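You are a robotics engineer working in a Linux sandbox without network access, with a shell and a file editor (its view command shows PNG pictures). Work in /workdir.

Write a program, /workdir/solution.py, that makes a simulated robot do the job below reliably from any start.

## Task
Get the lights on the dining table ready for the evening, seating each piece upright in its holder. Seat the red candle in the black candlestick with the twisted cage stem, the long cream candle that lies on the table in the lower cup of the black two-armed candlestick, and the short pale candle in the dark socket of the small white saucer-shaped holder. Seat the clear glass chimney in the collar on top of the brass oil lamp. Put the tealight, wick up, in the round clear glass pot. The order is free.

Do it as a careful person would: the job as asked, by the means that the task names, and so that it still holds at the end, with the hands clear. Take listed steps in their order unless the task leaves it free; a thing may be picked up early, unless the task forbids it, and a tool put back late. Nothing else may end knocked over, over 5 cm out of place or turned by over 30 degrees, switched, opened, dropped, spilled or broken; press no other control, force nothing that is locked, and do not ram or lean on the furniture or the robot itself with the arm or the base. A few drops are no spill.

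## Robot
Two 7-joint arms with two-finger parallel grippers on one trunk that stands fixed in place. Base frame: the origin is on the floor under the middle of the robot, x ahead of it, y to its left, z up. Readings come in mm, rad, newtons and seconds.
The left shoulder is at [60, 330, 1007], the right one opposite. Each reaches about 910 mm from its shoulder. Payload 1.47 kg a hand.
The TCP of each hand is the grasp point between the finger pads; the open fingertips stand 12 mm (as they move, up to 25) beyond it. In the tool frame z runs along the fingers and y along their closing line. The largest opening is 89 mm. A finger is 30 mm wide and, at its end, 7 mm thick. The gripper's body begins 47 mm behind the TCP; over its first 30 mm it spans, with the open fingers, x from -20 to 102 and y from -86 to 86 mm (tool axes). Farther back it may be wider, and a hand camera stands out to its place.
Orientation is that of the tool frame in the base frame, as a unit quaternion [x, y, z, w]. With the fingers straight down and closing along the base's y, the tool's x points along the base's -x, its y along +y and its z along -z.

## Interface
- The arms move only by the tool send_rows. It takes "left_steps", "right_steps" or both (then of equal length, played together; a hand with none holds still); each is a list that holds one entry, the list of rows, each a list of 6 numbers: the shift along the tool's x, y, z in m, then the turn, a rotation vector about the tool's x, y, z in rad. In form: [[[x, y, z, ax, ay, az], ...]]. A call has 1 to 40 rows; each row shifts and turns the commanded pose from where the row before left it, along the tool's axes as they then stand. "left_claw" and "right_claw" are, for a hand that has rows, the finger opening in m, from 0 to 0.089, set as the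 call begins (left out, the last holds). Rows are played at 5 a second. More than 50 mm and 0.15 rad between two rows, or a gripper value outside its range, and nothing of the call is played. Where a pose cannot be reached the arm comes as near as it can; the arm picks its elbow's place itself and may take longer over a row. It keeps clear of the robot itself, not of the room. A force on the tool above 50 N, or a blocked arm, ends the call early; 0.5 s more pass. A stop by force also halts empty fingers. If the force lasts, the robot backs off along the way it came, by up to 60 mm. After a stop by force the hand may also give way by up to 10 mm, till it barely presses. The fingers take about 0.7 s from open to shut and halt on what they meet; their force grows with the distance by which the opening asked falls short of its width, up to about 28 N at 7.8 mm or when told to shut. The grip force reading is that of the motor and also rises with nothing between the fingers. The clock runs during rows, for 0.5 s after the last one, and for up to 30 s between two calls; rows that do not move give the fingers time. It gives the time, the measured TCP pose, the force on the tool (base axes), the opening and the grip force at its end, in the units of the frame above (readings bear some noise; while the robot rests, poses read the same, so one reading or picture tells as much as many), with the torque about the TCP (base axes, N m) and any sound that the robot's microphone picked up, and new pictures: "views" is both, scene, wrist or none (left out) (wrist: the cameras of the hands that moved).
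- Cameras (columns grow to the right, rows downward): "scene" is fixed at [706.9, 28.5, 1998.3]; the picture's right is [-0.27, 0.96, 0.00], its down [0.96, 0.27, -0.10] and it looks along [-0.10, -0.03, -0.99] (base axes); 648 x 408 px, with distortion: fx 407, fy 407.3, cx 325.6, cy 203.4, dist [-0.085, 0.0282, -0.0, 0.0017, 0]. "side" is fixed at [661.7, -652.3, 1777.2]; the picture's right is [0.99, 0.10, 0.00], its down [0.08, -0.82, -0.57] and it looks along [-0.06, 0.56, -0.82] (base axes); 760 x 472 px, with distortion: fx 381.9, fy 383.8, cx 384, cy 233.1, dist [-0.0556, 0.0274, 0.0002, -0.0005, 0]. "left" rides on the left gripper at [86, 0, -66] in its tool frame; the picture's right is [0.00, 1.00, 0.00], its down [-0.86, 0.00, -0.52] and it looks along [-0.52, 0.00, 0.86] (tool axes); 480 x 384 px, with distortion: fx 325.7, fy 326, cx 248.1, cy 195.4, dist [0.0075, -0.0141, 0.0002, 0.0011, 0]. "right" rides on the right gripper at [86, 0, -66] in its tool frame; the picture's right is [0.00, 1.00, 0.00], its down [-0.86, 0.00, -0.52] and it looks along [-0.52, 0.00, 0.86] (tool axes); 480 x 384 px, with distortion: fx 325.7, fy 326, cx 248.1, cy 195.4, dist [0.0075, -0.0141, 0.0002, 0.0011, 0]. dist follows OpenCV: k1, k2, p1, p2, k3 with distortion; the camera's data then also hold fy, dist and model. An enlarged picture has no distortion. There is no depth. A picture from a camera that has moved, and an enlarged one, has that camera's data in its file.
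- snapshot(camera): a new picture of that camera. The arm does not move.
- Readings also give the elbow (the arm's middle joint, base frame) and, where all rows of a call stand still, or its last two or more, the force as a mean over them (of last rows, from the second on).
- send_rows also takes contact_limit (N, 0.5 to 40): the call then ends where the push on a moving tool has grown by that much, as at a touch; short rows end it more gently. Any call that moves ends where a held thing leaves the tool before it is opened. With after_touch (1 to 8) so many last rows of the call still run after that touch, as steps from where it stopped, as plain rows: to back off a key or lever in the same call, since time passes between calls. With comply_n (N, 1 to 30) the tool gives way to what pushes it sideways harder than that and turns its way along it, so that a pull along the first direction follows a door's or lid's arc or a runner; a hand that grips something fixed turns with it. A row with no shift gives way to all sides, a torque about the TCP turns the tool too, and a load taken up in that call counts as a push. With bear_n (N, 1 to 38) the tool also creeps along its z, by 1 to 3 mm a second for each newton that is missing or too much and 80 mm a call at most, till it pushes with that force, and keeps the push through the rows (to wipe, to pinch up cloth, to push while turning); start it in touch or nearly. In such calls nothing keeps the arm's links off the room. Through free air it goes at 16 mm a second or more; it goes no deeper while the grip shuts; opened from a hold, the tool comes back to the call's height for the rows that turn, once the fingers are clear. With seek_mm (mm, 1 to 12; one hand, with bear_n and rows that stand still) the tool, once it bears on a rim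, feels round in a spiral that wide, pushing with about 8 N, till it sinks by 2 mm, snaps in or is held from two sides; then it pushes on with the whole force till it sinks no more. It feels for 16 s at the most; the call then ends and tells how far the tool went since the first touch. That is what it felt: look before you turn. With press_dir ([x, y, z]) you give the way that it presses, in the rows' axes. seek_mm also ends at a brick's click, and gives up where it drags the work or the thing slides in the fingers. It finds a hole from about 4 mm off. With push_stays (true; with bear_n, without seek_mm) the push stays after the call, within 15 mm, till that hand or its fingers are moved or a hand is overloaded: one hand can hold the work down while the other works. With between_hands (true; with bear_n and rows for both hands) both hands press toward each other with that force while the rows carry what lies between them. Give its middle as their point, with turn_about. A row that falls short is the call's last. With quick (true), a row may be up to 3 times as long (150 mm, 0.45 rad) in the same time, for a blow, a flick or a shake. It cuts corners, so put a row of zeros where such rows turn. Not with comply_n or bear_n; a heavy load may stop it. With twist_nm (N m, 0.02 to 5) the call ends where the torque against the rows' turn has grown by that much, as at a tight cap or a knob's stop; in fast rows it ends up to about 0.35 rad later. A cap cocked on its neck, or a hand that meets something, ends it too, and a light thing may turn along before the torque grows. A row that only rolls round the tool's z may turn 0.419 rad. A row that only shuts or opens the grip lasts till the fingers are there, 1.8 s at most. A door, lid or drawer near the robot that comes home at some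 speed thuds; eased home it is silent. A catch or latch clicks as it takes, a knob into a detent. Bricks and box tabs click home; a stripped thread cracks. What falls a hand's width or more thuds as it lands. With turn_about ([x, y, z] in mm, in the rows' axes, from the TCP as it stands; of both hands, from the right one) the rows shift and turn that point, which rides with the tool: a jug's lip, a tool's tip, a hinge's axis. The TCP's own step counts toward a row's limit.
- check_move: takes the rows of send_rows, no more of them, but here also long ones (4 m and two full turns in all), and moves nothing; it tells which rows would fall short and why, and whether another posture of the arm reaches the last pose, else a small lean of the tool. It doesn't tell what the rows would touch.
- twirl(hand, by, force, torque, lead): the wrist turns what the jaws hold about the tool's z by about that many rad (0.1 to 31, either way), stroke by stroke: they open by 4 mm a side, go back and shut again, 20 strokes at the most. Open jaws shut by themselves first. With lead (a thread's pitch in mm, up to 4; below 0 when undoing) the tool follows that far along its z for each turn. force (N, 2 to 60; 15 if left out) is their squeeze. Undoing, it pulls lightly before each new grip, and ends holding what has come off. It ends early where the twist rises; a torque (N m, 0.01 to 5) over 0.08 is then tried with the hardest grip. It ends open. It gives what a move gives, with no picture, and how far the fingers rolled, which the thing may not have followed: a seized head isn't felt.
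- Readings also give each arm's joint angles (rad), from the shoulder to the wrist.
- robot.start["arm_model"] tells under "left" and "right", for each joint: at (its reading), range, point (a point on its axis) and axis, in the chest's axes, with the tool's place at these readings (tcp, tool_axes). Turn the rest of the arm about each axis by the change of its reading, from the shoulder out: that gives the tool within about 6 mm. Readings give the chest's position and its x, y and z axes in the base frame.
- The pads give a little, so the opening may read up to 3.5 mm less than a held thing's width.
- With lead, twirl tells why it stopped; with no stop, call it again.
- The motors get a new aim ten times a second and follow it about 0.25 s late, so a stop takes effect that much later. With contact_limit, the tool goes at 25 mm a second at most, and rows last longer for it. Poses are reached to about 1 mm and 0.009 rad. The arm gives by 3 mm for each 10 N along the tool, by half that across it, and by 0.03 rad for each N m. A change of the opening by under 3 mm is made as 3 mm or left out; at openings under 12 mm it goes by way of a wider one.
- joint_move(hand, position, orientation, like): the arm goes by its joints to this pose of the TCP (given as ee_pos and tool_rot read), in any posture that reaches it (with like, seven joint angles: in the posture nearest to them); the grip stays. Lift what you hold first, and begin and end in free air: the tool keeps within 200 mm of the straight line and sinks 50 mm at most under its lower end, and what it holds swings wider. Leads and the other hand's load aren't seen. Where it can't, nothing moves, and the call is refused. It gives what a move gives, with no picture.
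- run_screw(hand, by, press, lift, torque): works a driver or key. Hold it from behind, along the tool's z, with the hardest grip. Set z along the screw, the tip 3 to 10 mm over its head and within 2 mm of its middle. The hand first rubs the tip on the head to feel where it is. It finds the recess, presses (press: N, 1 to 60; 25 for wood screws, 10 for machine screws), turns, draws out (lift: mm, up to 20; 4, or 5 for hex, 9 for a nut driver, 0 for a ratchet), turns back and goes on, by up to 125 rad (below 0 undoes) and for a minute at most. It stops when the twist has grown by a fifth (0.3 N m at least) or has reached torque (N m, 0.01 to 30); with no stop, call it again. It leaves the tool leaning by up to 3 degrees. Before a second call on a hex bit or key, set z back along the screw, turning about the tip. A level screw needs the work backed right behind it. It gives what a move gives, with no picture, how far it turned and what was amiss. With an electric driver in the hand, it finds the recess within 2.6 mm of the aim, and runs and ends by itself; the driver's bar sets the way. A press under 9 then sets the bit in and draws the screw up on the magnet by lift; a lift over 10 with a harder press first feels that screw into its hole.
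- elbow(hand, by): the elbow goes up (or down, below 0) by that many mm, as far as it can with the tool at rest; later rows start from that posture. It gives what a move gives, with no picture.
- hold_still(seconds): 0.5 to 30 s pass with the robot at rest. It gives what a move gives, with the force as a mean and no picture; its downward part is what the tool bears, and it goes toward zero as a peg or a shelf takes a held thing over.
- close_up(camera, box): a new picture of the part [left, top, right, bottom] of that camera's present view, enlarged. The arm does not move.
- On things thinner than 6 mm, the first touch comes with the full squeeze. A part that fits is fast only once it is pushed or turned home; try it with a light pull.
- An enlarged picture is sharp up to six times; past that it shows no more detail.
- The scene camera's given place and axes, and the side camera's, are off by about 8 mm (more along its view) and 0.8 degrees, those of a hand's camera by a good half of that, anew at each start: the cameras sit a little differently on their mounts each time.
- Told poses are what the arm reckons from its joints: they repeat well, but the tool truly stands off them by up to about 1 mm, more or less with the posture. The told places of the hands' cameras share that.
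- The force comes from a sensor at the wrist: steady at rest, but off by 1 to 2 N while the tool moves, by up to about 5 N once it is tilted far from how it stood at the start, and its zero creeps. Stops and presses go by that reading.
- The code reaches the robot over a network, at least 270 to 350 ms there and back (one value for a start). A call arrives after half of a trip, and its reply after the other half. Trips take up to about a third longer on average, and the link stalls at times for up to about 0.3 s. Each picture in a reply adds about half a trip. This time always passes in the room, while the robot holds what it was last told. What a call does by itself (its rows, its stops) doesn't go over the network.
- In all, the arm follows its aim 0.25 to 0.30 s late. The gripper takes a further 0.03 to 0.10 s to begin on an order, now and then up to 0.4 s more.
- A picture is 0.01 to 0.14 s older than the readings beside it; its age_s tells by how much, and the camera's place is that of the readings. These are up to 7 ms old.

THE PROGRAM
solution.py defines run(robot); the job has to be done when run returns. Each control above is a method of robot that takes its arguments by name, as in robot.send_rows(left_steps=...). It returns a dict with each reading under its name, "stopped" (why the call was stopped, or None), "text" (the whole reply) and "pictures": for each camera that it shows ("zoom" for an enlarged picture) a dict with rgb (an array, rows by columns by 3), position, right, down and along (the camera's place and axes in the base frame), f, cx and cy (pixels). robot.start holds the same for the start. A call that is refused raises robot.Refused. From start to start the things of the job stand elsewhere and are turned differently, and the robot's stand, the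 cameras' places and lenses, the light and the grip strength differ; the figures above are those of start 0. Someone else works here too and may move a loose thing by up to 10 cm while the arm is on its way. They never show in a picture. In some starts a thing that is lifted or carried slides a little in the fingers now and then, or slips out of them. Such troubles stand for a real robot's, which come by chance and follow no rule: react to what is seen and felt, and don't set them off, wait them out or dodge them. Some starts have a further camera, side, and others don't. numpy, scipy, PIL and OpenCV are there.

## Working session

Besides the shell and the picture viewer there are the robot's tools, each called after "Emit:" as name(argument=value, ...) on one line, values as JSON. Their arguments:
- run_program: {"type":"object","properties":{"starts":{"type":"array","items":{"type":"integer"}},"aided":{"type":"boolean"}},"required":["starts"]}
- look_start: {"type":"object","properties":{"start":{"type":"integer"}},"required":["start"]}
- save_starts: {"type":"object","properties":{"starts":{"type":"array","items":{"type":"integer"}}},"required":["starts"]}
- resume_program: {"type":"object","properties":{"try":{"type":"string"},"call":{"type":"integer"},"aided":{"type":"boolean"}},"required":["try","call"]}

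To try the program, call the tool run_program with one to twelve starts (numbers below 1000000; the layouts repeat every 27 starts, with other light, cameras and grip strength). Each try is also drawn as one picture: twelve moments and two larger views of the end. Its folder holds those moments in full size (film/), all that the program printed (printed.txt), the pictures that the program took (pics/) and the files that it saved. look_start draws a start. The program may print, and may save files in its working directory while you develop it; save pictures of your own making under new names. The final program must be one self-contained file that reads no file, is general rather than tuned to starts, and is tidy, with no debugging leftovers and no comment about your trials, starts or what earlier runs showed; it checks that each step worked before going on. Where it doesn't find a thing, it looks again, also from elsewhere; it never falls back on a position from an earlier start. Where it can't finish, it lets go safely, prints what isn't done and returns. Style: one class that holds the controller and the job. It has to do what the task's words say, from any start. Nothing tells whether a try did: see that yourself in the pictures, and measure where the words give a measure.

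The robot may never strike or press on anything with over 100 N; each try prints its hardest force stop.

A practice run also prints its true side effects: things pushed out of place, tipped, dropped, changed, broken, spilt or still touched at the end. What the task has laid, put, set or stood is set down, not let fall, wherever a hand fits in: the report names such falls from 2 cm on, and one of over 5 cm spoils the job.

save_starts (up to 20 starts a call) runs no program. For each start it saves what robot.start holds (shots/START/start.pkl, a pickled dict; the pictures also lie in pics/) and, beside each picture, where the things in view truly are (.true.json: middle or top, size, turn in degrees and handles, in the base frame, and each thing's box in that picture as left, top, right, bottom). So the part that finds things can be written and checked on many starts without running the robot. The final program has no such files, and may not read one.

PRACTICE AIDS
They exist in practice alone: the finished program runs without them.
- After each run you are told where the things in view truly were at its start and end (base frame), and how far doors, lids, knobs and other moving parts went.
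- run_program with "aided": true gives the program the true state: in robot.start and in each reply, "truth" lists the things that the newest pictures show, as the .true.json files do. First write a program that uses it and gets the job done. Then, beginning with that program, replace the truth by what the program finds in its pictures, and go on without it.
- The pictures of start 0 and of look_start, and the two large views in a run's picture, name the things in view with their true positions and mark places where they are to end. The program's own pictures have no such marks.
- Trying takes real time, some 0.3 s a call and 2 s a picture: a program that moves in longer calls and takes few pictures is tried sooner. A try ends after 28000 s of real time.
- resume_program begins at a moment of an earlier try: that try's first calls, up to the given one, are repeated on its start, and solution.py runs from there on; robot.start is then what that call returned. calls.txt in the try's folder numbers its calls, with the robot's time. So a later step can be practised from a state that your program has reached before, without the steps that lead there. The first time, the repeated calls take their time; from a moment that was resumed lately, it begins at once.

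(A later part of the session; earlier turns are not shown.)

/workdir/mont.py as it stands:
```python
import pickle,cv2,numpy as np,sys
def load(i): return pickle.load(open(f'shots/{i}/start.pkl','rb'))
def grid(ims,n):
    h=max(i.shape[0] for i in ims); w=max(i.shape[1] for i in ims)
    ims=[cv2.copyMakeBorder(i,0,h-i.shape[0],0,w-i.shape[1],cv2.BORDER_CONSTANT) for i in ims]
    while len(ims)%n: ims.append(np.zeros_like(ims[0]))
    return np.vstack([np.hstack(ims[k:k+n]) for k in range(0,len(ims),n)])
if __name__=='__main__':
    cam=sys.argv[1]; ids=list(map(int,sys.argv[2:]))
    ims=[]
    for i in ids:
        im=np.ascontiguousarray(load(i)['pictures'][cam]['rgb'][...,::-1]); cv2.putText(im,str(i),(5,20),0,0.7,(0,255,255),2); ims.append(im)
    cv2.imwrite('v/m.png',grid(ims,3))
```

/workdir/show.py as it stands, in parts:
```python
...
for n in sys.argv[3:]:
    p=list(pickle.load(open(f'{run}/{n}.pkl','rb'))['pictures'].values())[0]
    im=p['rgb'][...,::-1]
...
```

View /workdir/v/m.png

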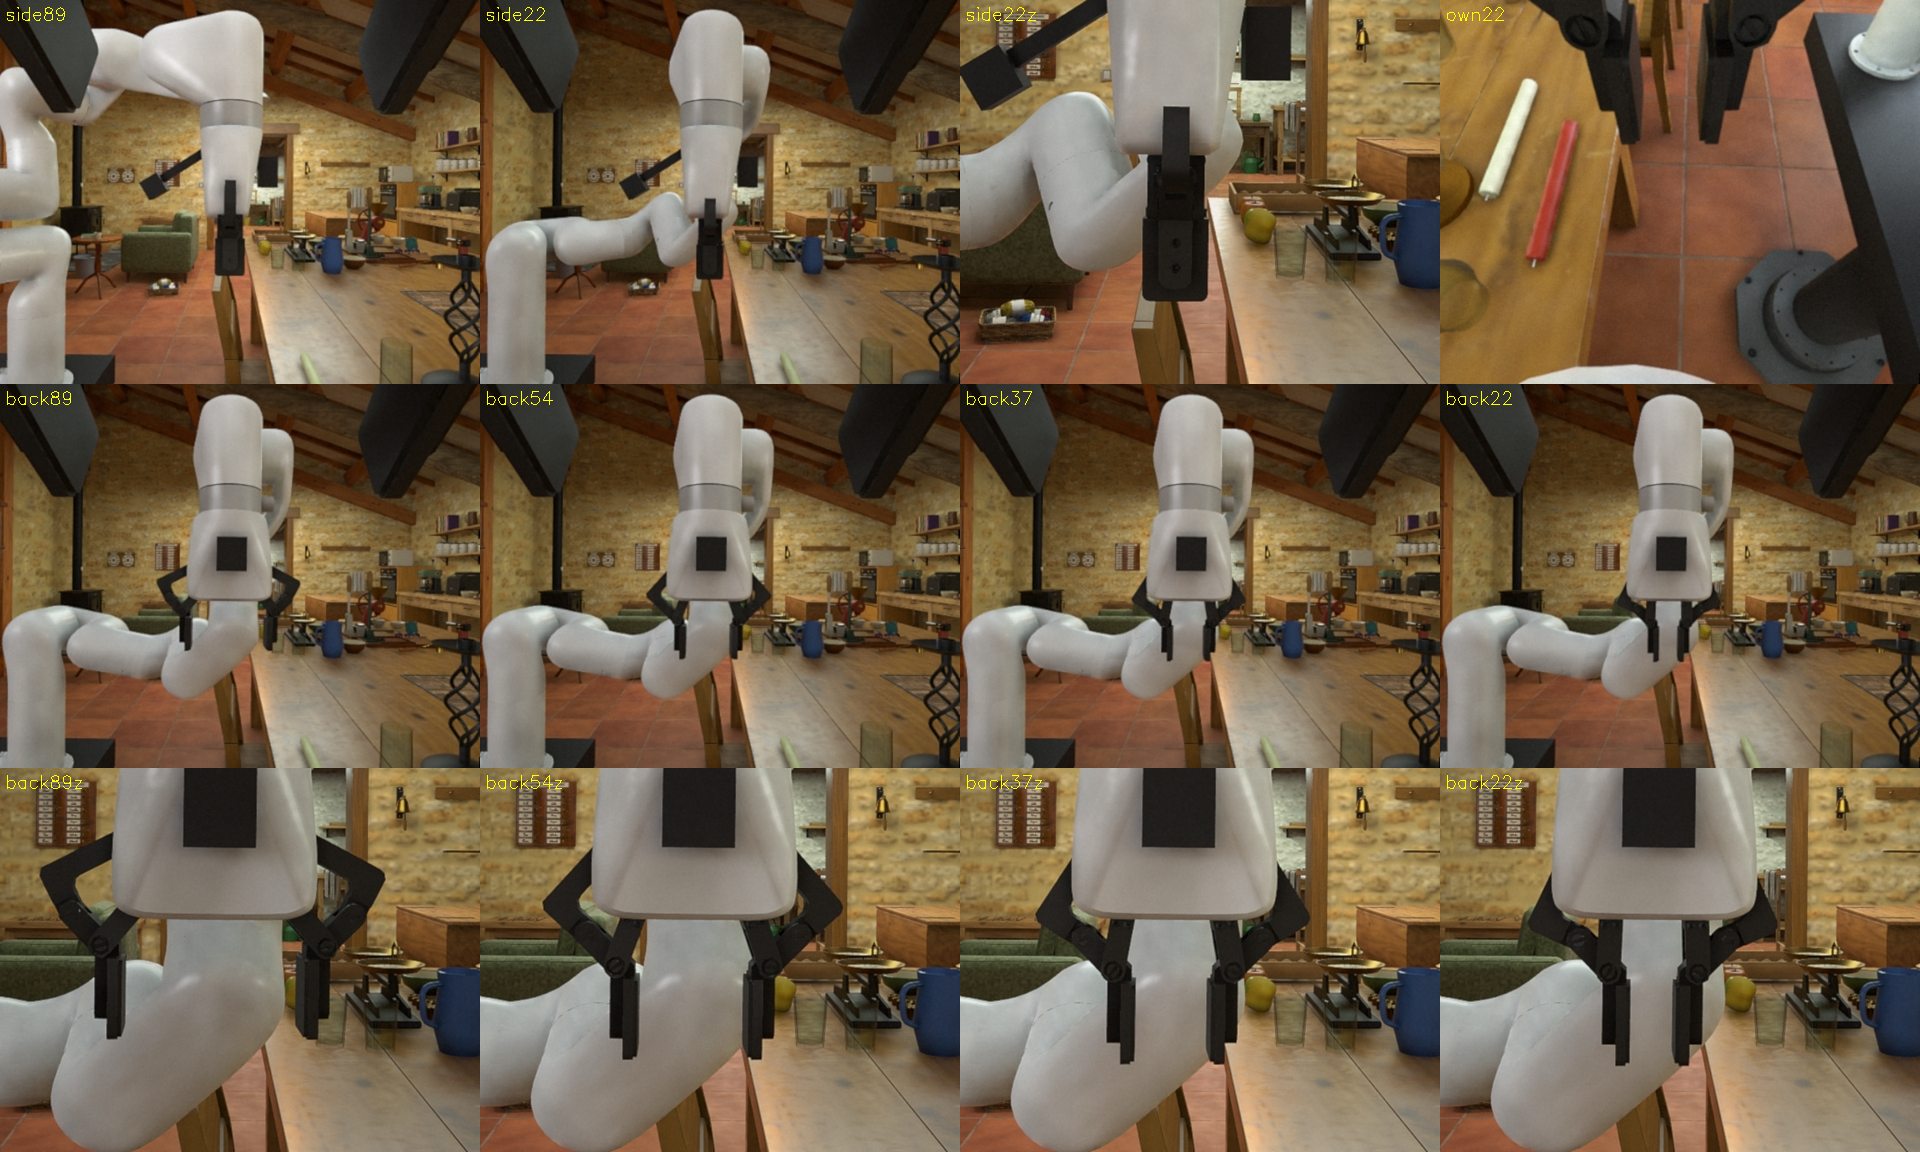

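```bash
cd /workdir; cat > cal.py <<'E'
import pickle,cv2,numpy as np,sys,glob,time
from scipy.spatial.transform import Rotation as Rot
from scipy.optimize import least_squares
def pic(run,n):
    return list(pickle.load(open(glob.glob(f'runs/{run}*')[0]+f'/{n}.pkl','rb'))['pictures'].values())[0]
def cam(p,d=np.zeros(6)):
    C=np.column_stack([p['right'],p['down'],p['along']]); u,_,v=np.linalg.svd(C); C=u@v
    return dict(o=p['position']+C@d[:3],C=C@Rot.from_rotvec(d[3:]).as_matrix(),K=np.array([[p['f'],0,p['cx']],[0,p.get('fy',p['f']),p['cy']],[0,0,1]]),D=np.array(p.get('dist',np.zeros(5)),float),rgb=p['rgb'])
def proj(c,P):
    q=(np.asarray(P,float)-c['o'])@c['C']; z=np.maximum(q[...,2],1); x=q[...,0]/z;y=q[...,1]/z
    r=np.minimum(x*x+y*y,2); k1,k2,p1,p2,_=c['D']; s=1+k1*r+k2*r*r
    return np.stack([c['K'][0,0]*(x*s+2*p1*x*y+p2*(r+2*x*x))+c['K'][0,2],c['K'][1,1]*(y*s+p1*(r+2*y*y)+2*p2*x*y)+c['K'][1,2]],-1)
def rays(c,uv):
    n=cv2.undistortPoints(np.asarray(uv,float).reshape(-1,1,2),c['K'],c['D']).reshape(-1,2)
    return np.c_[n,np.ones(len(n))]@c['C'].T
def onz(c,uv,z):
    r=rays(c,uv); return c['o']+r*((z-c['o'][2])/r[:,2])[:,None]
def top(c,x0,y0,n,z,img=None,s=1.):
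    X,Y=np.meshgrid(x0+np.arange(n)*s,y0+np.arange(n)*s,indexing='ij')
    uv=proj(c,np.stack([X,Y,np.full_like(X,z)],-1)).astype(np.float32)
    return cv2.remap(c['rgb'] if img is None else img,uv[...,0],uv[...,1],cv2.INTER_CUBIC,borderMode=cv2.BORDER_CONSTANT)
def calib(pics,centre,z=760.,verbose=True):
    d=np.zeros(7); d[6]=z; n=400; x0,y0=centre[0]-n/2,centre[1]-n/2
    for it,search in enumerate((16,4,3)):
        cs=[cam(p,d[:6]) for p in pics]; T=[];V=[]
        for c in cs:
            t=top(c,x0,y0,n,d[6]).astype(np.float32); L=np.log(t+4)
            wood=(L[...,0]-L[...,2]>.35)&(L[...,0]-L[...,1]<.55)&(t[...,0]>45)
            V.append(cv2.erode(wood.astype(np.uint8),np.ones((7,7))))
            g=L[...,:2].mean(-1); T.append(cv2.GaussianBlur(g,(0,0),1.2)-cv2.GaussianBlur(g,(0,0),5))
        M=[];h=16
        for i in range(len(cs)):
          for j in range(i):
            for a in range(h+search,n-h-search,20):
              for b in range(h+search,n-h-search,20):
                if V[i][a-h:a+h+1,b-h:b+h+1].mean()<.97 or V[j][a-h:a+h+1,b-h:b+h+1].mean()<.97: continue
                S=cv2.matchTemplate(T[j][a-h-search:a+h+search+1,b-h-search:b+h+search+1],T[i][a-h:a+h+1,b-h:b+h+1],cv2.TM_CCOEFF_NORMED)
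                r,c=np.unravel_index(S.argmax(),S.shape)
                if S[r,c]<.75 or min(r,c)<1 or max(r,c)>=2*search: continue
                s=S[r-1:r+2,c-1:c+2].astype(float)
                g=np.array([s[2,1]-s[0,1],s[1,2]-s[1,0]])/2
                hxy=(s[2,2]+s[0,0]-s[0,2]-s[2,0])/4
                H=-np.array([[s[2,1]+s[0,1]-2*s[1,1],hxy],[hxy,s[1,2]+s[1,0]-2*s[1,1]]])
                if np.linalg.eigvalsh(H)[0]<.004: continue
                o=np.array([r,c])-search+np.linalg.solve(H,g)
                W=np.linalg.cholesky(H/(1.03-S[r,c])).T
                P=np.array([x0+a,y0+b,d[6]])
                M.append((i,j,(P-cs[i]['o'])@cs[i]['C'],(P+[*o,0]-cs[j]['o'])@cs[j]['C'],W))
        I,J,RI,RJ,W=map(np.array,zip(*M))
        def res(x):
            cs=[cam(p,x[:6]) for p in pics]; O=np.array([c['o'] for c in cs]); C=np.array([c['C'] for c in cs])
            def hit(k,r):
                w=np.einsum('nij,nj->ni',C[k],r); return (O[k]+w*((x[6]-O[k][:,2])/w[:,2])[:,None])[:,:2]
            return np.r_[np.einsum('nij,nj->ni',W,hit(I,RI)-hit(J,RJ)).ravel(),x[:3]/5*.3,x[3:6]/.008*.3]
        for fs in (3,1,.4) if it==0 else (.4,):
            r=least_squares(res,d,loss='cauchy',f_scale=fs,x_scale=[1,1,1,.003,.003,.003,1]); d=r.x
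        if verbose: print(len(M),d[:3].round(2),np.degrees(d[3:6]).round(3),d[6].round(2),np.median(np.abs(r.fun)).round(3))
    return d
if __name__=='__main__':
    out={}
    for h,c in (('left',(660,330)),('right',(680,-330))):
        P=[pic('006',f'cal_{h}{k}') for k in range(7)]
        t=time.time(); out[h]=calib(P,c); print(time.time()-t)
        calib(P[:4],c); calib([P[k] for k in (0,1,2,4,5)],c)
    pickle.dump(out,open('cal0.pkl','wb'))
E
python3 cal.py
```

```text
949 [-0.31 -1.84 -3.88] [-0.005  0.155  0.44 ] 760.49 0.211
953 [-0.39 -1.45 -2.22] [0.055 0.165 0.471] 760.29 0.19
951 [-0.32 -1.71 -3.22] [0.023 0.154 0.468] 760.27 0.178
3.558197021484375
281 [-0.37 -1.49 -1.41] [0.05  0.163 0.276] 760.59 0.169
311 [-0.17 -0.6   2.67] [ 0.165  0.134 -0.167] 760.12 0.176
316 [-0.26 -0.78 -3.76] [ 0.138  0.146 -0.226] 760.28 0.161
448 [ 0.07 -1.65 -0.57] [0.019 0.103 0.478] 759.73 0.206
475 [-0.12 -1.03 -0.4 ] [0.099 0.127 0.697] 759.53 0.176
474 [ 0.1  -1.07 -3.48] [0.093 0.099 0.654] 759.47 0.162
2546 [-1.04 -0.13 14.85] [ 0.101  0.14  -0.462] 759.83 0.24
2346 [-1.04  0.22 12.22] [ 0.153  0.139 -0.486] 759.85 0.22
2400 [-1.06  0.21 11.61] [ 0.154  0.141 -0.469] 759.72 0.214
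5.403649806976318
769 [-0.91  0.03  8.72] [ 0.066  0.137 -1.021] 757.22 0.16
735 [-0.87 -0.36  7.15] [ 0.01   0.131 -1.113] 757.38 0.155
762 [-0.45 -0.42  6.62] [ 0.008  0.072 -1.213] 757.47 0.151
1308 [-1.07 -0.04 13.24] [ 0.048  0.161 -0.545] 759.75 0.164
1197 [-0.79 -0.11 10.97] [ 0.037  0.121 -0.54 ] 759.86 0.153
1219 [-0.59 -0.24 10.77] [ 0.02   0.092 -0.517] 759.78 0.149
```

```bash
cd /workdir; cat > fing.py <<'E'
from cal import *
from mont import grid
M=np.array([[0,1,0],[-.8560,0,-.5170],[-.5170,0,.8560]]).T
def toolcam(p,d=np.zeros(6)):
    return cam(dict(p,position=np.array([86,0,-66.]),right=M[:,0],down=M[:,1],along=M[:,2]),d)
if __name__=='__main__':
  # nominal mount from the start readings
  A=[]
  for i in range(40):
    s=pickle.load(open(f'shots/{i}/start.pkl','rb'))
    for h in('left','right'):
        p=s['pictures'][h]; R=Rot.from_quat(s[h+'_tool_rot']).as_matrix()
        A.append(np.r_[R.T@(p['position']-s[h+'_ee_pos']),R.T@p['along'],R.T@p['right']])
  print(np.mean(A,0).round(4),np.std(A,0).round(4))
  D=pickle.load(open('cal0.pkl','rb')); ims=[]
  for h in('left','right'):
    P=[pic('006',f'cal_{h}{k}') for k in range(7)]
    im=np.max([p['rgb'] for p in P],0)
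    c=toolcam(P[0],D[h][:6]); k=3
    big=cv2.resize((255*(im/255)**.6).astype(np.uint8)[240:,:,::-1],None,fx=k,fy=k,interpolation=cv2.INTER_CUBIC)
    for s in(-1,1):
      for x in(-15,15):
        for y in(44.45,51.45):
          for z in(12,-10):
            u,v=(proj(c,[x,s*y,z])-[0,240]+.5)*k-.5; cv2.circle(big,(int(u),int(v)),2,(0,255,0),-1)
    ims.append(big)
  cv2.imwrite('v/m.png',grid(ims,1))
E
python3 fing.py
```

```text
[ 8.65349e+01 -3.98000e-02 -6.61045e+01 -5.17000e-01  2.00000e-04
  8.56000e-01  2.00000e-04  1.00000e+00 -1.00000e-04] [7.678e-01 6.684e-01 2.316e-01 8.000e-04 1.100e-03 5.000e-04 1.100e-03
 0.000e+00 1.000e-03]
```

View /workdir/v/m.png

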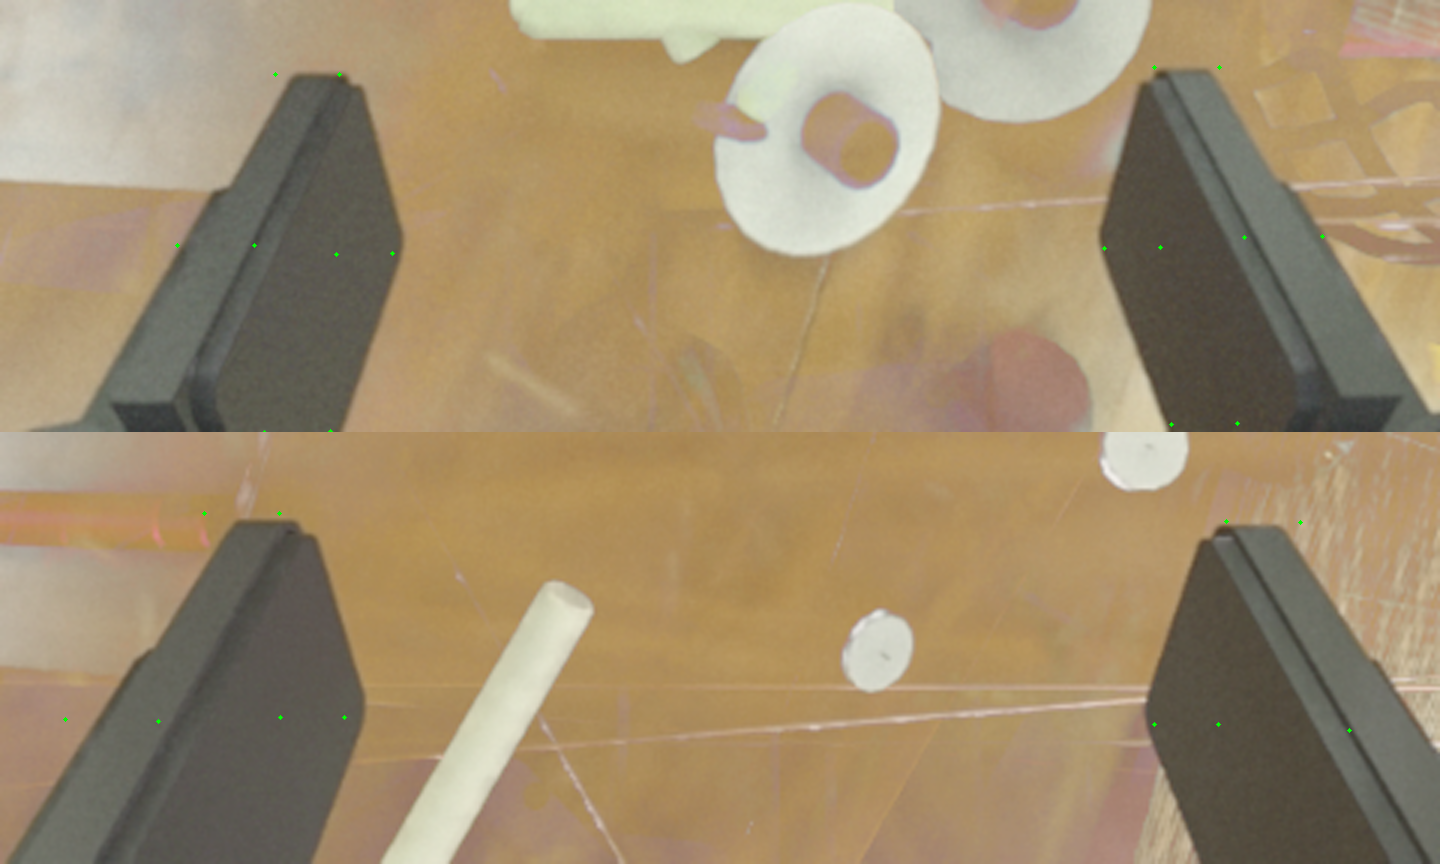

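```bash
cd /workdir; cat > fing2.py <<'E'
from fing import *
from scipy.ndimage import map_coordinates
run=glob.glob('runs/006*')[0]
for h in('left','right'):
  for k in range(0,7,2):
    r=pickle.load(open(f'{run}/cal_{h}{k}.pkl','rb')); p=r['pictures'][h]; s=r['last']; R=Rot.from_quat(s[h+'_tool_rot']).as_matrix()
    print(h,(R.T@(p['position']-s[h+'_ee_pos'])).round(2),(R.T@p['along']).round(4),(R.T@p['right']).round(4))
def edges(g):
    # g: pad half width, pad tip, body half width, body tip, outer y
    px,pz,bx,bz,by=g; out=[]
    for s in(-1,1):
        y=44.45
        out+=[([-px,s*y,8],[-px,s*y,-8],[-1,0,0]),([-11,s*y,pz],[11,s*y,pz],[0,0,1]),([bx,s*46.5,bz],[bx,s*49,bz],[0,0,1]),([bx,s*by,9],[bx,s*by,0],[0,s,0])]
    P=[];T=[];O=[]
    for (a,b,o),n in zip(out,[14,14,4,10]*2):
        a,b=np.array(a),np.array(b)
        for t in np.linspace(0,1,n): P.append(a+(b-a)*t); T.append((b-a)/np.linalg.norm(b-a)); O.append(o)
    return map(np.array,(P,T,O))
def normals(c,P,T,O):
    u=proj(c,P); t=proj(c,P+T*.1)-u; n=np.c_[-t[:,1],t[:,0]]; n/=np.linalg.norm(n,axis=1)[:,None]
    n*=np.sign(((proj(c,P+O*.1)-u)*n).sum(1))[:,None]; return u,n
def meas(c,img,g,reach):
    u,n=normals(c,*edges(g)); s=np.arange(-reach-2,reach+2.01,.25)
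    S=u[:,None]+n[:,None]*s[None,:,None]
    v=map_coordinates(img,[S[...,1],S[...,0]],order=1,mode='nearest')
    G=np.gradient(cv2.GaussianBlur(v,(0,0),3,sigmaY=.01),axis=1)*4
    k=G.argmax(1); k=np.clip(k,1,len(s)-2); i=np.arange(len(k)); a,b,cc=G[i,k-1],G[i,k],G[i,k+1]
    o=s[k]+.25*np.clip(.5*(a-cc)/np.minimum(a-2*b+cc,-1e-6),-1,1)
    return u+n*o[:,None],n,b>5
g=np.array([15,12,15.8,12.5,50.3]); data=[]
for i in range(40):
    s=pickle.load(open(f'shots/{i}/start.pkl','rb'))
    for h in('left','right'):
        p=s['pictures'][h]; img=p['rgb'][...,0].astype(np.float32); d=np.zeros(6)
        for reach in(30,14,6,2):
            q,n,ok=meas(toolcam(p,d),img,g,reach)
            f=lambda d:np.r_[((proj(toolcam(p,d),list(edges(g))[0])-q)*n).sum(1)[ok],d[:3]/5*.3,d[3:]/.006*.3]
            r=least_squares(f,d,loss='soft_l1' if reach>10 else 'cauchy',f_scale=max(.3,reach/10),x_scale=[1,1,1,.003,.003,.003]); d=r.x
        data.append([p,q,n,ok,d,np.median(np.abs(r.fun)),ok.mean()])
D=np.array([x[4] for x in data]); print(D.mean(0).round(4),D.std(0).round(4)); print(np.round([x[5] for x in data],2))
good=[x for x in data if x[5]<.5 and x[6]>.8]
pickle.dump([[{k:v for k,v in x[0].items()},*x[1:]] for x in good],open('fing.pkl','wb'))
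def f(z):
    P=list(edges(z[:5]))[0]; out=[]
    for k,(p,q,n,ok,*_) in enumerate(good):
        d=z[5+6*k:11+6*k]; out+=[((proj(toolcam(p,d),P)-q)*n).sum(1)[ok],d[:3]/5*.3,d[3:]/.006*.3]
    return np.concatenate(out)
good=good[:50]
r=least_squares(f,np.r_[g,np.concatenate([x[4] for x in good])],loss='soft_l1',f_scale=.3,x_scale='jac',max_nfev=15)
print(r.x[:5].round(2),np.median(np.abs(r.fun))); D=r.x[5:].reshape(-1,6); print(D.mean(0).round(4),D.std(0).round(4)); print(D[:2].round(4))
E
time python3 fing2.py
```

```text
left [ 86.49  -0.71 -66.33] [-0.5168  0.0017  0.856 ] [ 3.0e-04  1.0e+00 -1.7e-03]
left [ 86.2   -0.53 -66.69] [-5.173e-01  1.000e-04  8.557e-01] [0.0018 1.     0.0011]
left [ 86.34  -0.48 -66.64] [-0.5166 -0.0016  0.8562] [-3.0e-04  1.0e+00  1.6e-03]
left [ 86.93   0.86 -65.95] [-0.5164 -0.0016  0.8564] [-5.0e-04  1.0e+00  1.6e-03]
right [ 85.83   0.76 -66.68] [-5.174e-01  8.000e-04  8.557e-01] [2.1e-03 1.0e+00 3.0e-04]
right [ 86.79   0.79 -65.89] [-0.5161  0.0014  0.8566] [0.0029 0.9999 0.    ]
right [ 86.27   0.38 -66.69] [-5.170e-01 -8.000e-04  8.561e-01] [0.0011 1.     0.0017]
right [ 86.44  -0.56 -66.5 ] [-0.5172 -0.003   0.8559] [-2.0e-04  1.0e+00  3.3e-03]
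[-0.2091 -0.399   0.1508 -0.0044  0.0012 -0.0067] [3.6566 3.015  5.0221 0.0203 0.0212 0.0235]
[0.1  0.09 0.13 0.12 0.08 0.13 0.13 0.13 0.14 0.27 0.12 0.3  0.14 0.18
 0.15 0.09 0.09 0.09 0.28 0.12 0.09 0.12 0.19 0.32 0.1  0.25 0.12 0.17
 0.11 0.14 0.09 0.11 0.11 0.23 0.1  0.23 0.19 0.13 0.85 0.14 0.15 0.12
 0.13 0.12 0.1  0.27 0.13 0.17 0.16 0.12 0.1  0.13 0.11 0.2  0.11 0.1
 0.11 0.14 0.09 0.13 0.24 0.21 0.11 0.17 0.15 0.1  0.16 0.26 0.12 0.17
 0.11 0.11 0.11 0.12 0.14 0.14 0.12 0.12 0.11 0.12]
[14.82 12.16 15.87 11.59 51.17] 0.11317279883184272
[ 4.120e-02 -7.848e-01 -6.633e-01 -2.800e-03  3.100e-03 -1.000e-04] [2.8687 2.7405 4.802  0.0143 0.011  0.0059]
[[-9.2930e-01 -2.1856e+00 -7.0639e+00  1.9000e-03  3.8000e-03  4.3000e-03]
 [-1.3698e+00 -1.6372e+00  6.4769e+00 -1.7000e-03  1.1000e-03 -4.7000e-03]]
real	0m32.791s
user	0m35.447s
sys	0m0.257s
```

```bash
cd /workdir; cat > cal2.py <<'E'
from fing import *
from scipy.ndimage import map_coordinates
src=open('fing2.py').read(); exec(src[src.index('def edges'):src.index('g=np.array([15')])
run=glob.glob('runs/006*')[0]
def load(h,n,mode):
    r=pickle.load(open(f'{run}/{n}.pkl','rb')); p=dict(list(r['pictures'].values())[0]); s=r['last']
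    if mode:
        C=np.column_stack([p['right'],p['down'],p['along']]); R=C@M.T
        if mode==2: R=Rot.from_quat(s[h+'_tool_rot']).as_matrix(); C=R@M; p['right'],p['down'],p['along']=C.T
        p['position']=s[h+'_ee_pos']+R@[86.4,0,-66.3]
    return p
def toolcam(p,d=np.zeros(6)):
    return cam(dict(p,position=np.array([86.4,0,-66.3]),right=M[:,0],down=M[:,1],along=M[:,2]),d)
g=np.array([14.9,12.1,15.9,11.6,51.2])
def fingers(P):
    img=np.max([p['rgb'][...,0] for p in P],0).astype(np.float32); d=np.zeros(6); p=P[0]; E=list(edges(g))[0]
    for reach in(30,14,6,2):
        q,n,ok=meas(toolcam(p,d),img,g,reach)
        f=lambda d:((proj(toolcam(p,d),E)-q)*n).sum(1)[ok]
        r=least_squares(lambda d:np.r_[f(d),d[:3]/5*.3,d[3:]/.006*.3],d,loss='soft_l1' if reach>10 else 'cauchy',f_scale=max(.3,reach/10),x_scale=[1,1,1,.003,.003,.003]); d=r.x
    return d,f
import cal
src=open('cal.py').read(); s=src[src.index('def calib'):src.index("if __name__")]
s=s.replace('verbose=True','ff=None,d0=None,verbose=True').replace('d[6]=z;','d[6]=z; d[:6]=d0;').replace('.ravel(),x[:3]','.ravel(),ff(x[:6])*2,x[:3]').replace('if verbose:','if it==2:').replace('(16,4,3)','(8,3,3)')
exec(s)
if __name__=='__main__':
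  out={}
  for h,c in (('left',(660,330)),('right',(680,-330))):
    for mode in (0,1,2):
        P=[load(h,f'cal_{h}{k}',mode) for k in range(7)]
        d,f=fingers(P); print(h,mode,'fingers',d[:3].round(2),np.degrees(d[3:]).round(3),np.abs(f(d)).mean())
        x=calib(P,c,ff=f,d0=d); print(np.abs(f(x[:6])).mean()); calib(P[:4],c,ff=f,d0=d); calib([P[k] for k in (0,1,2,4,5)],c,ff=f,d0=d)
        out[h,mode]=x
  pickle.dump(out,open('cal0.pkl','wb'))
E
python3 cal2.py
```

```text
left 0 fingers [-1.09 -1.86 -6.74] [0.16  0.273 0.25 ] 0.25931060518454874
939 [-0.99 -2.25 -6.61] [-0.048  0.246  0.289] 760.05 0.174
0.26957191099849404
296 [-1.03 -2.26 -6.6 ] [-0.055  0.251  0.251] 760.13 0.163
446 [-1.02 -2.28 -6.59] [-0.066  0.253  0.274] 759.3 0.177
left 1 fingers [-1.09 -1.86 -6.74] [0.16  0.273 0.25 ] 0.25931060518454874
939 [-1.02 -2.25 -6.6 ] [-0.057  0.255  0.279] 759.31 0.201
0.27243463953919056
295 [-1.02 -2.24 -6.61] [-0.043  0.245  0.253] 759.39 0.18
457 [-1.   -2.28 -6.59] [-0.068  0.243  0.272] 759.94 0.205
left 2 fingers [-1.09 -1.86 -6.74] [0.16  0.273 0.25 ] 0.25931060518454874
947 [-0.95 -2.24 -6.61] [-0.04   0.231  0.302] 760.11 0.241
0.27116772158822405
291 [-0.99 -2.24 -6.61] [-0.039  0.231  0.253] 760.34 0.207
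459 [-0.95 -2.28 -6.59] [-0.064  0.229  0.291] 759.89 0.24
right 0 fingers [-1.41 -1.34  6.85] [-0.06   0.075 -0.286] 0.3942517611914659
2483 [-1.78 -1.29  6.86] [-0.066  0.243 -0.307] 759.78 0.219
0.4308287864951321
759 [-1.86 -1.46  6.91] [-0.147  0.268 -0.35 ] 757.44 0.153
1253 [-1.86 -1.49  6.93] [-0.165  0.271 -0.343] 760.14 0.164
right 1 fingers [-1.41 -1.34  6.85] [-0.06   0.075 -0.286] 0.3942517611914659
2462 [-1.84 -1.2   6.82] [-0.006  0.276 -0.298] 760.12 0.254
0.44088384191382
763 [-1.97 -1.41  6.89] [-0.111  0.314 -0.369] 757.95 0.23
1259 [-1.91 -1.42  6.9 ] [-0.124  0.308 -0.311] 760.38 0.217
right 2 fingers [-1.41 -1.34  6.85] [-0.06   0.075 -0.286] 0.3942517611914659
2416 [-0.91 -0.82  6.22] [0.043 0.116 0.243] 761.34 0.268
0.9972879791537572
755 [-1.86 -1.4   6.89] [-0.107  0.264 -0.352] 757.72 0.193
1241 [-1.19 -1.69  7.27] [-0.144  0.178  0.102] 761.64 0.235
```

```bash
cd /workdir; cat > t1.py <<'E'
from fing import *
import os
for h in('left','right'):
  A=[];b=[];N=[]
  for f in sorted(glob.glob('runs/00[3456]*/*.pkl')):
    r=pickle.load(open(f,'rb'))
    if h not in r['pictures']: continue
    p=r['pictures'][h]; s=r['last']; R=np.column_stack([p['right'],p['down'],p['along']])@M.T
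    A.append(np.c_[R,np.eye(3)]); b.append(p['position']-s[h+'_ee_pos']); N.append((os.path.basename(f),np.round(Rot.from_matrix(R@Rot.from_quat(s[h+'_tool_rot']).as_matrix().T).as_rotvec()*1000,1)))
  x=np.linalg.lstsq(np.vstack(A),np.concatenate(b),rcond=None)[0]; print(h,x.round(2))
  res=np.array([bb-a@x for a,bb in zip(A,b)]); print(res.std(0))
  for n,r in list(zip(N,res))[::3]: print(n,r.round(2))
E
python3 t1.py
```

```text
left [ 8.641e+01  1.500e-01 -6.624e+01  8.000e-02  7.800e-01  3.000e-02]
[0.23829709 0.32025689 0.22958665]
('cham.pkl', array([-0.6,  1.1,  2.1])) [-0.04  0.26  0.16]
('s0.pkl', array([0.4, 0.2, 2.8])) [-0.28  0.03  0.01]
('cham.pkl', array([2.3, 1. , 3.1])) [ 0.05  0.86 -0.25]
('short.pkl', array([-0.6,  1.9,  4.3])) [-0.03  0.62 -0.2 ]
('own0.pkl', array([-0.8,  1.4,  3.4])) [ 0.05 -0.08 -0.04]
('own54.pkl', array([-0.8,  1.4,  3.4])) [ 0.05 -0.08 -0.04]
('cal_left1.pkl', array([-0. ,  0.5,  1.2])) [-0.13  0.16  0.02]
('cal_left4.pkl', array([ 1.4, -0.2,  0.9])) [-0.34  0.03 -0.02]
('chamS.pkl', array([-0.8, -1.3,  0.7])) [ 0.05  0.18 -0.13]
right [ 86.58   0.17 -66.34  -0.5   -0.49  -0.29]
[0.20701529 0.31327424 0.18800393]
('cream.pkl', array([-1.3, -0.6,  1.2])) [0.25 0.02 0.06]
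('pot2.pkl', array([-0.7, -0. ,  2.7])) [ 0.08  0.2  -0.06]
('lampB.pkl', array([-0.8, -0.1, -0.3])) [ 0.25 -0.05 -0.16]
('tea.pkl', array([-1. ,  1.8,  1.6])) [ 0.24 -0.16  0.11]
('back37.pkl', array([-1.7,  0.5,  1.2])) [ 0.   -0.03 -0.06]
('side22.pkl', array([-1.7,  0.5,  1.3])) [-0.01 -0.03 -0.06]
('cal_right1.pkl', array([-1.1,  1.5, -0.6])) [ 0.07  0.31 -0.1 ]
('cal_right4.pkl', array([0.5, 0.5, 1.9])) [0.04 0.32 0.41]
('lampS.pkl', array([-0.3,  1.7,  1.2])) [ 0.25 -0.21  0.04]
('teaS.pkl', array([-1.9,  0. ,  1.2])) [-0.08  0.13  0.49]
```

```bash
cd /workdir; cat > prof.py <<'E'
from cal import *
from mont import grid
CAL=pickle.load(open('cal0.pkl','rb'))
def warp(run,n,h,xy,r,z0,z1,k=4,gam=.7):
    c=cam(pic(run,n),CAL[h,0][:6]); d=np.array(xy)-c['o'][:2]; d/=np.linalg.norm(d); s=np.array([d[1],-d[0],0])
    U,Z=np.meshgrid(np.arange(-r*k,r*k+1)/k,z1-np.arange((z1-z0)*k+1)/k)
    uv=proj(c,np.array([*xy,0])+U[...,None]*s+Z[...,None]*[0,0,1]).astype(np.float32)
    im=cv2.remap(c['rgb'],uv[...,0],uv[...,1],cv2.INTER_CUBIC)[...,::-1]; im=np.ascontiguousarray((255*(im/255)**gam).astype(np.uint8))
    for z in range(z0,z1+1,10):
        for u in range(-r//10*10,r+1,10): cv2.circle(im,((u+r)*k,(z1-z)*k),1,(0,255,0) if u else (0,0,255),-1)
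        cv2.putText(im,str(z),(0,(z1-z)*k+4),0,.35,(255,255,0),1)
    print(n,'elev',np.degrees(np.arctan2(c['o'][2]-(z0+z1)/2,np.linalg.norm(np.array(xy)-c['o'][:2]))).round(1),np.linalg.norm(np.array(xy)-c['o'][:2]).round())
    return im
if __name__=='__main__':
    a=[warp('006','chimS_z','left',(647,130),50,740,940),warp('006','lampS_z','right',(740,0),70,740,940),np.vstack([warp('006','potS_z','right',(862,-274),70,740,880),warp('006','teaS_z','right',(764,-450),70,740,790)])]
    H=max(i.shape[0] for i in a); a=np.hstack([cv2.copyMakeBorder(i,0,H-i.shape[0],0,0,0) for i in a])
    b=np.hstack([warp('006','chamS_z','left',(710,240),60,740,820),warp('006','twistS_z','left',(860,300),60,960,1040,gam=.5),warp('004','twin_z','left',(834,118),60,970,1050,gam=.5)])
    cv2.imwrite('v/m.png',np.vstack([a,cv2.copyMakeBorder(b,0,0,0,a.shape[1]-b.shape[1],0)]))
E
python3 prof.py
```

```text
chimS_z elev 13.8 330.0
lampS_z elev 9.6 342.0
potS_z elev 15.6 311.0
teaS_z elev 26.2 230.0
chamS_z elev 19.7 272.0
twistS_z elev 6.2 306.0
twin_z elev 30.1 231.0
```

View /workdir/v/m.png

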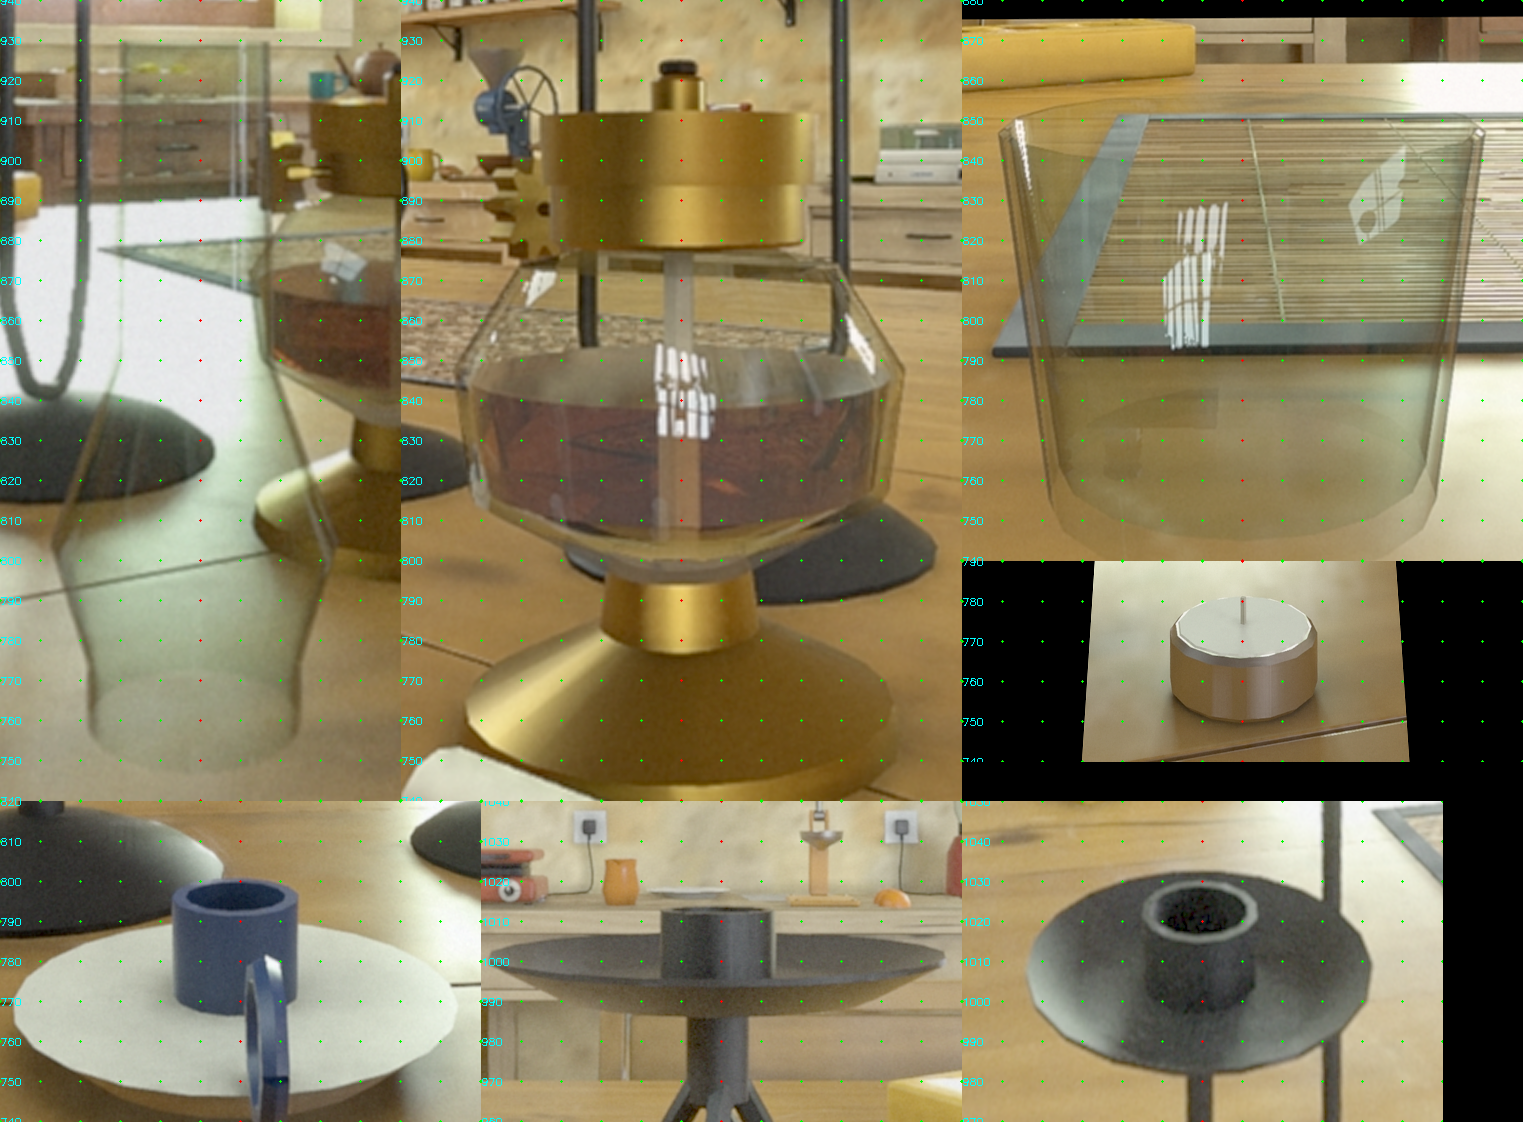

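```bash
cd /workdir; cat > t2.py <<'E'
from cal import *
from mont import grid,load
CAL=pickle.load(open('cal0.pkl','rb'))
def tri(obs):
    A=np.zeros((3,3));b=np.zeros(3)
    for c,uv in obs:
        r=rays(c,[uv])[0]; r/=np.linalg.norm(r); P=np.eye(3)-np.outer(r,r); A+=P; b+=P@c['o']
    return np.linalg.solve(A,b).round()
s=load(0); sc=cam(s['pictures']['scene']); sd=cam(s['pictures']['side'])
L=lambda run,n:cam(pic(run,n),CAL['left',0][:6]); Rr=lambda run,n:cam(pic(run,n),CAL['right',0][:6])
up=lambda u,v:(479-u,383-v)
print('saucer scene',onz(sc,[(388,258)],771),'twin base',onz(sc,[(323,298)],763),onz(L('004','twin'),[up(253,331)],763),onz(L('004','l1'),[up(315,85)],763),'twist base',onz(L('004','l1'),[up(207,92)],763))
print('high',tri([(sc,(310,341)),(sd,(523,132))]),'low',tri([(sc,(344,299)),(sd,(474,168))]))
print('tall',onz(sc,[(72,278)],763))
s13=load(13); c=cam(s13['pictures']['side']); b=onz(c,[(218,183)],763); print('tall13',b); 
for z in (1300,1400,1450,1500): print(z,proj(c,[b[0,0],b[0,1],z]))
print('edge',onz(L('004','l1'),[up(100,266),up(400,266)],760))
l0=cam(s['pictures']['left'],CAL['left',0][:6]); r0=cam(s['pictures']['right'],CAL['right',0][:6])
print('chair L',tri([(sc,(530,182)),(sd,(345,105))]),tri([(l0,(362,60)),(sd,(345,105))]),tri([(l0,(362,60)),(r0,(447,47))]),'far end',tri([(sc,(647,212)),(sd,(363,45))]))
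print('chair R',tri([(l0,(28,78)),(r0,(78,60))]),tri([(sc,(92,80)),(r0,(78,60))]))
print('platform',tri([(sc,(492,113)),(sd,(291,143))]),tri([(sc,(225,41)),(sd,(213,387))]),onz(sd,[(100,370),(178,232)],740))
ims=[]
for p in [pic('006','sc0'),pic('006','sc1'),pic('004','pot'),pic('006','cal_left6')]:
    im=cv2.GaussianBlur(p['rgb'].astype(np.float32),(0,0),1); Lg=np.log(im+4); Lg-=np.median(Lg.reshape(-1,3),0)
    f=lambda a,k:cv2.cvtColor(np.clip(128+a*k,0,255).astype(np.uint8),8)
    ims+=[cv2.resize(i,None,fx=.8,fy=.8,interpolation=cv2.INTER_AREA) for i in (np.ascontiguousarray(p['rgb'][...,::-1]),f(Lg[...,1]-Lg[...,0],800),f(Lg[...,0],300))]
cv2.imwrite('v/m.png',grid(ims,3))
E
python3 t2.py
```

```text
saucer scene [[692.79042726 218.80755453 771.        ]] twin base [[860.11110509  63.24869111 763.        ]] [[872.68284758  82.78182417 763.        ]] [[875.24431173  81.79902752 763.        ]] twist base [[856.40777507 299.35840569 763.        ]]
high [ 898.   48. 1202.] low [ 824.  104. 1022.]
tall [[1020.3525219  -701.38622047  763.        ]]
tall13 [[1035.04977262 -742.36127887  763.        ]]
1300 [175.23361725  37.84083633]
1400 [164.63456729   2.07379263]
1450 [158.82745563 -17.3064721 ]
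1500 [152.60080275 -37.85860376]
edge [[504.75036999 440.95621834 760.        ]
 [503.30881056   8.91827259 760.        ]]
chair L [383. 544. 864.] [ 354.  282. 1007.] [422. 567.   2.] far end [406. 841. 942.]
chair R [ 489. -804.  -46.] [ 409. -459. 1032.]
platform [179. 422. 769.] [ 171. -471.  737.] [[-128.3404249  -465.34870488  740.        ]
 [ -97.92248194   -8.90046786  740.        ]]
```

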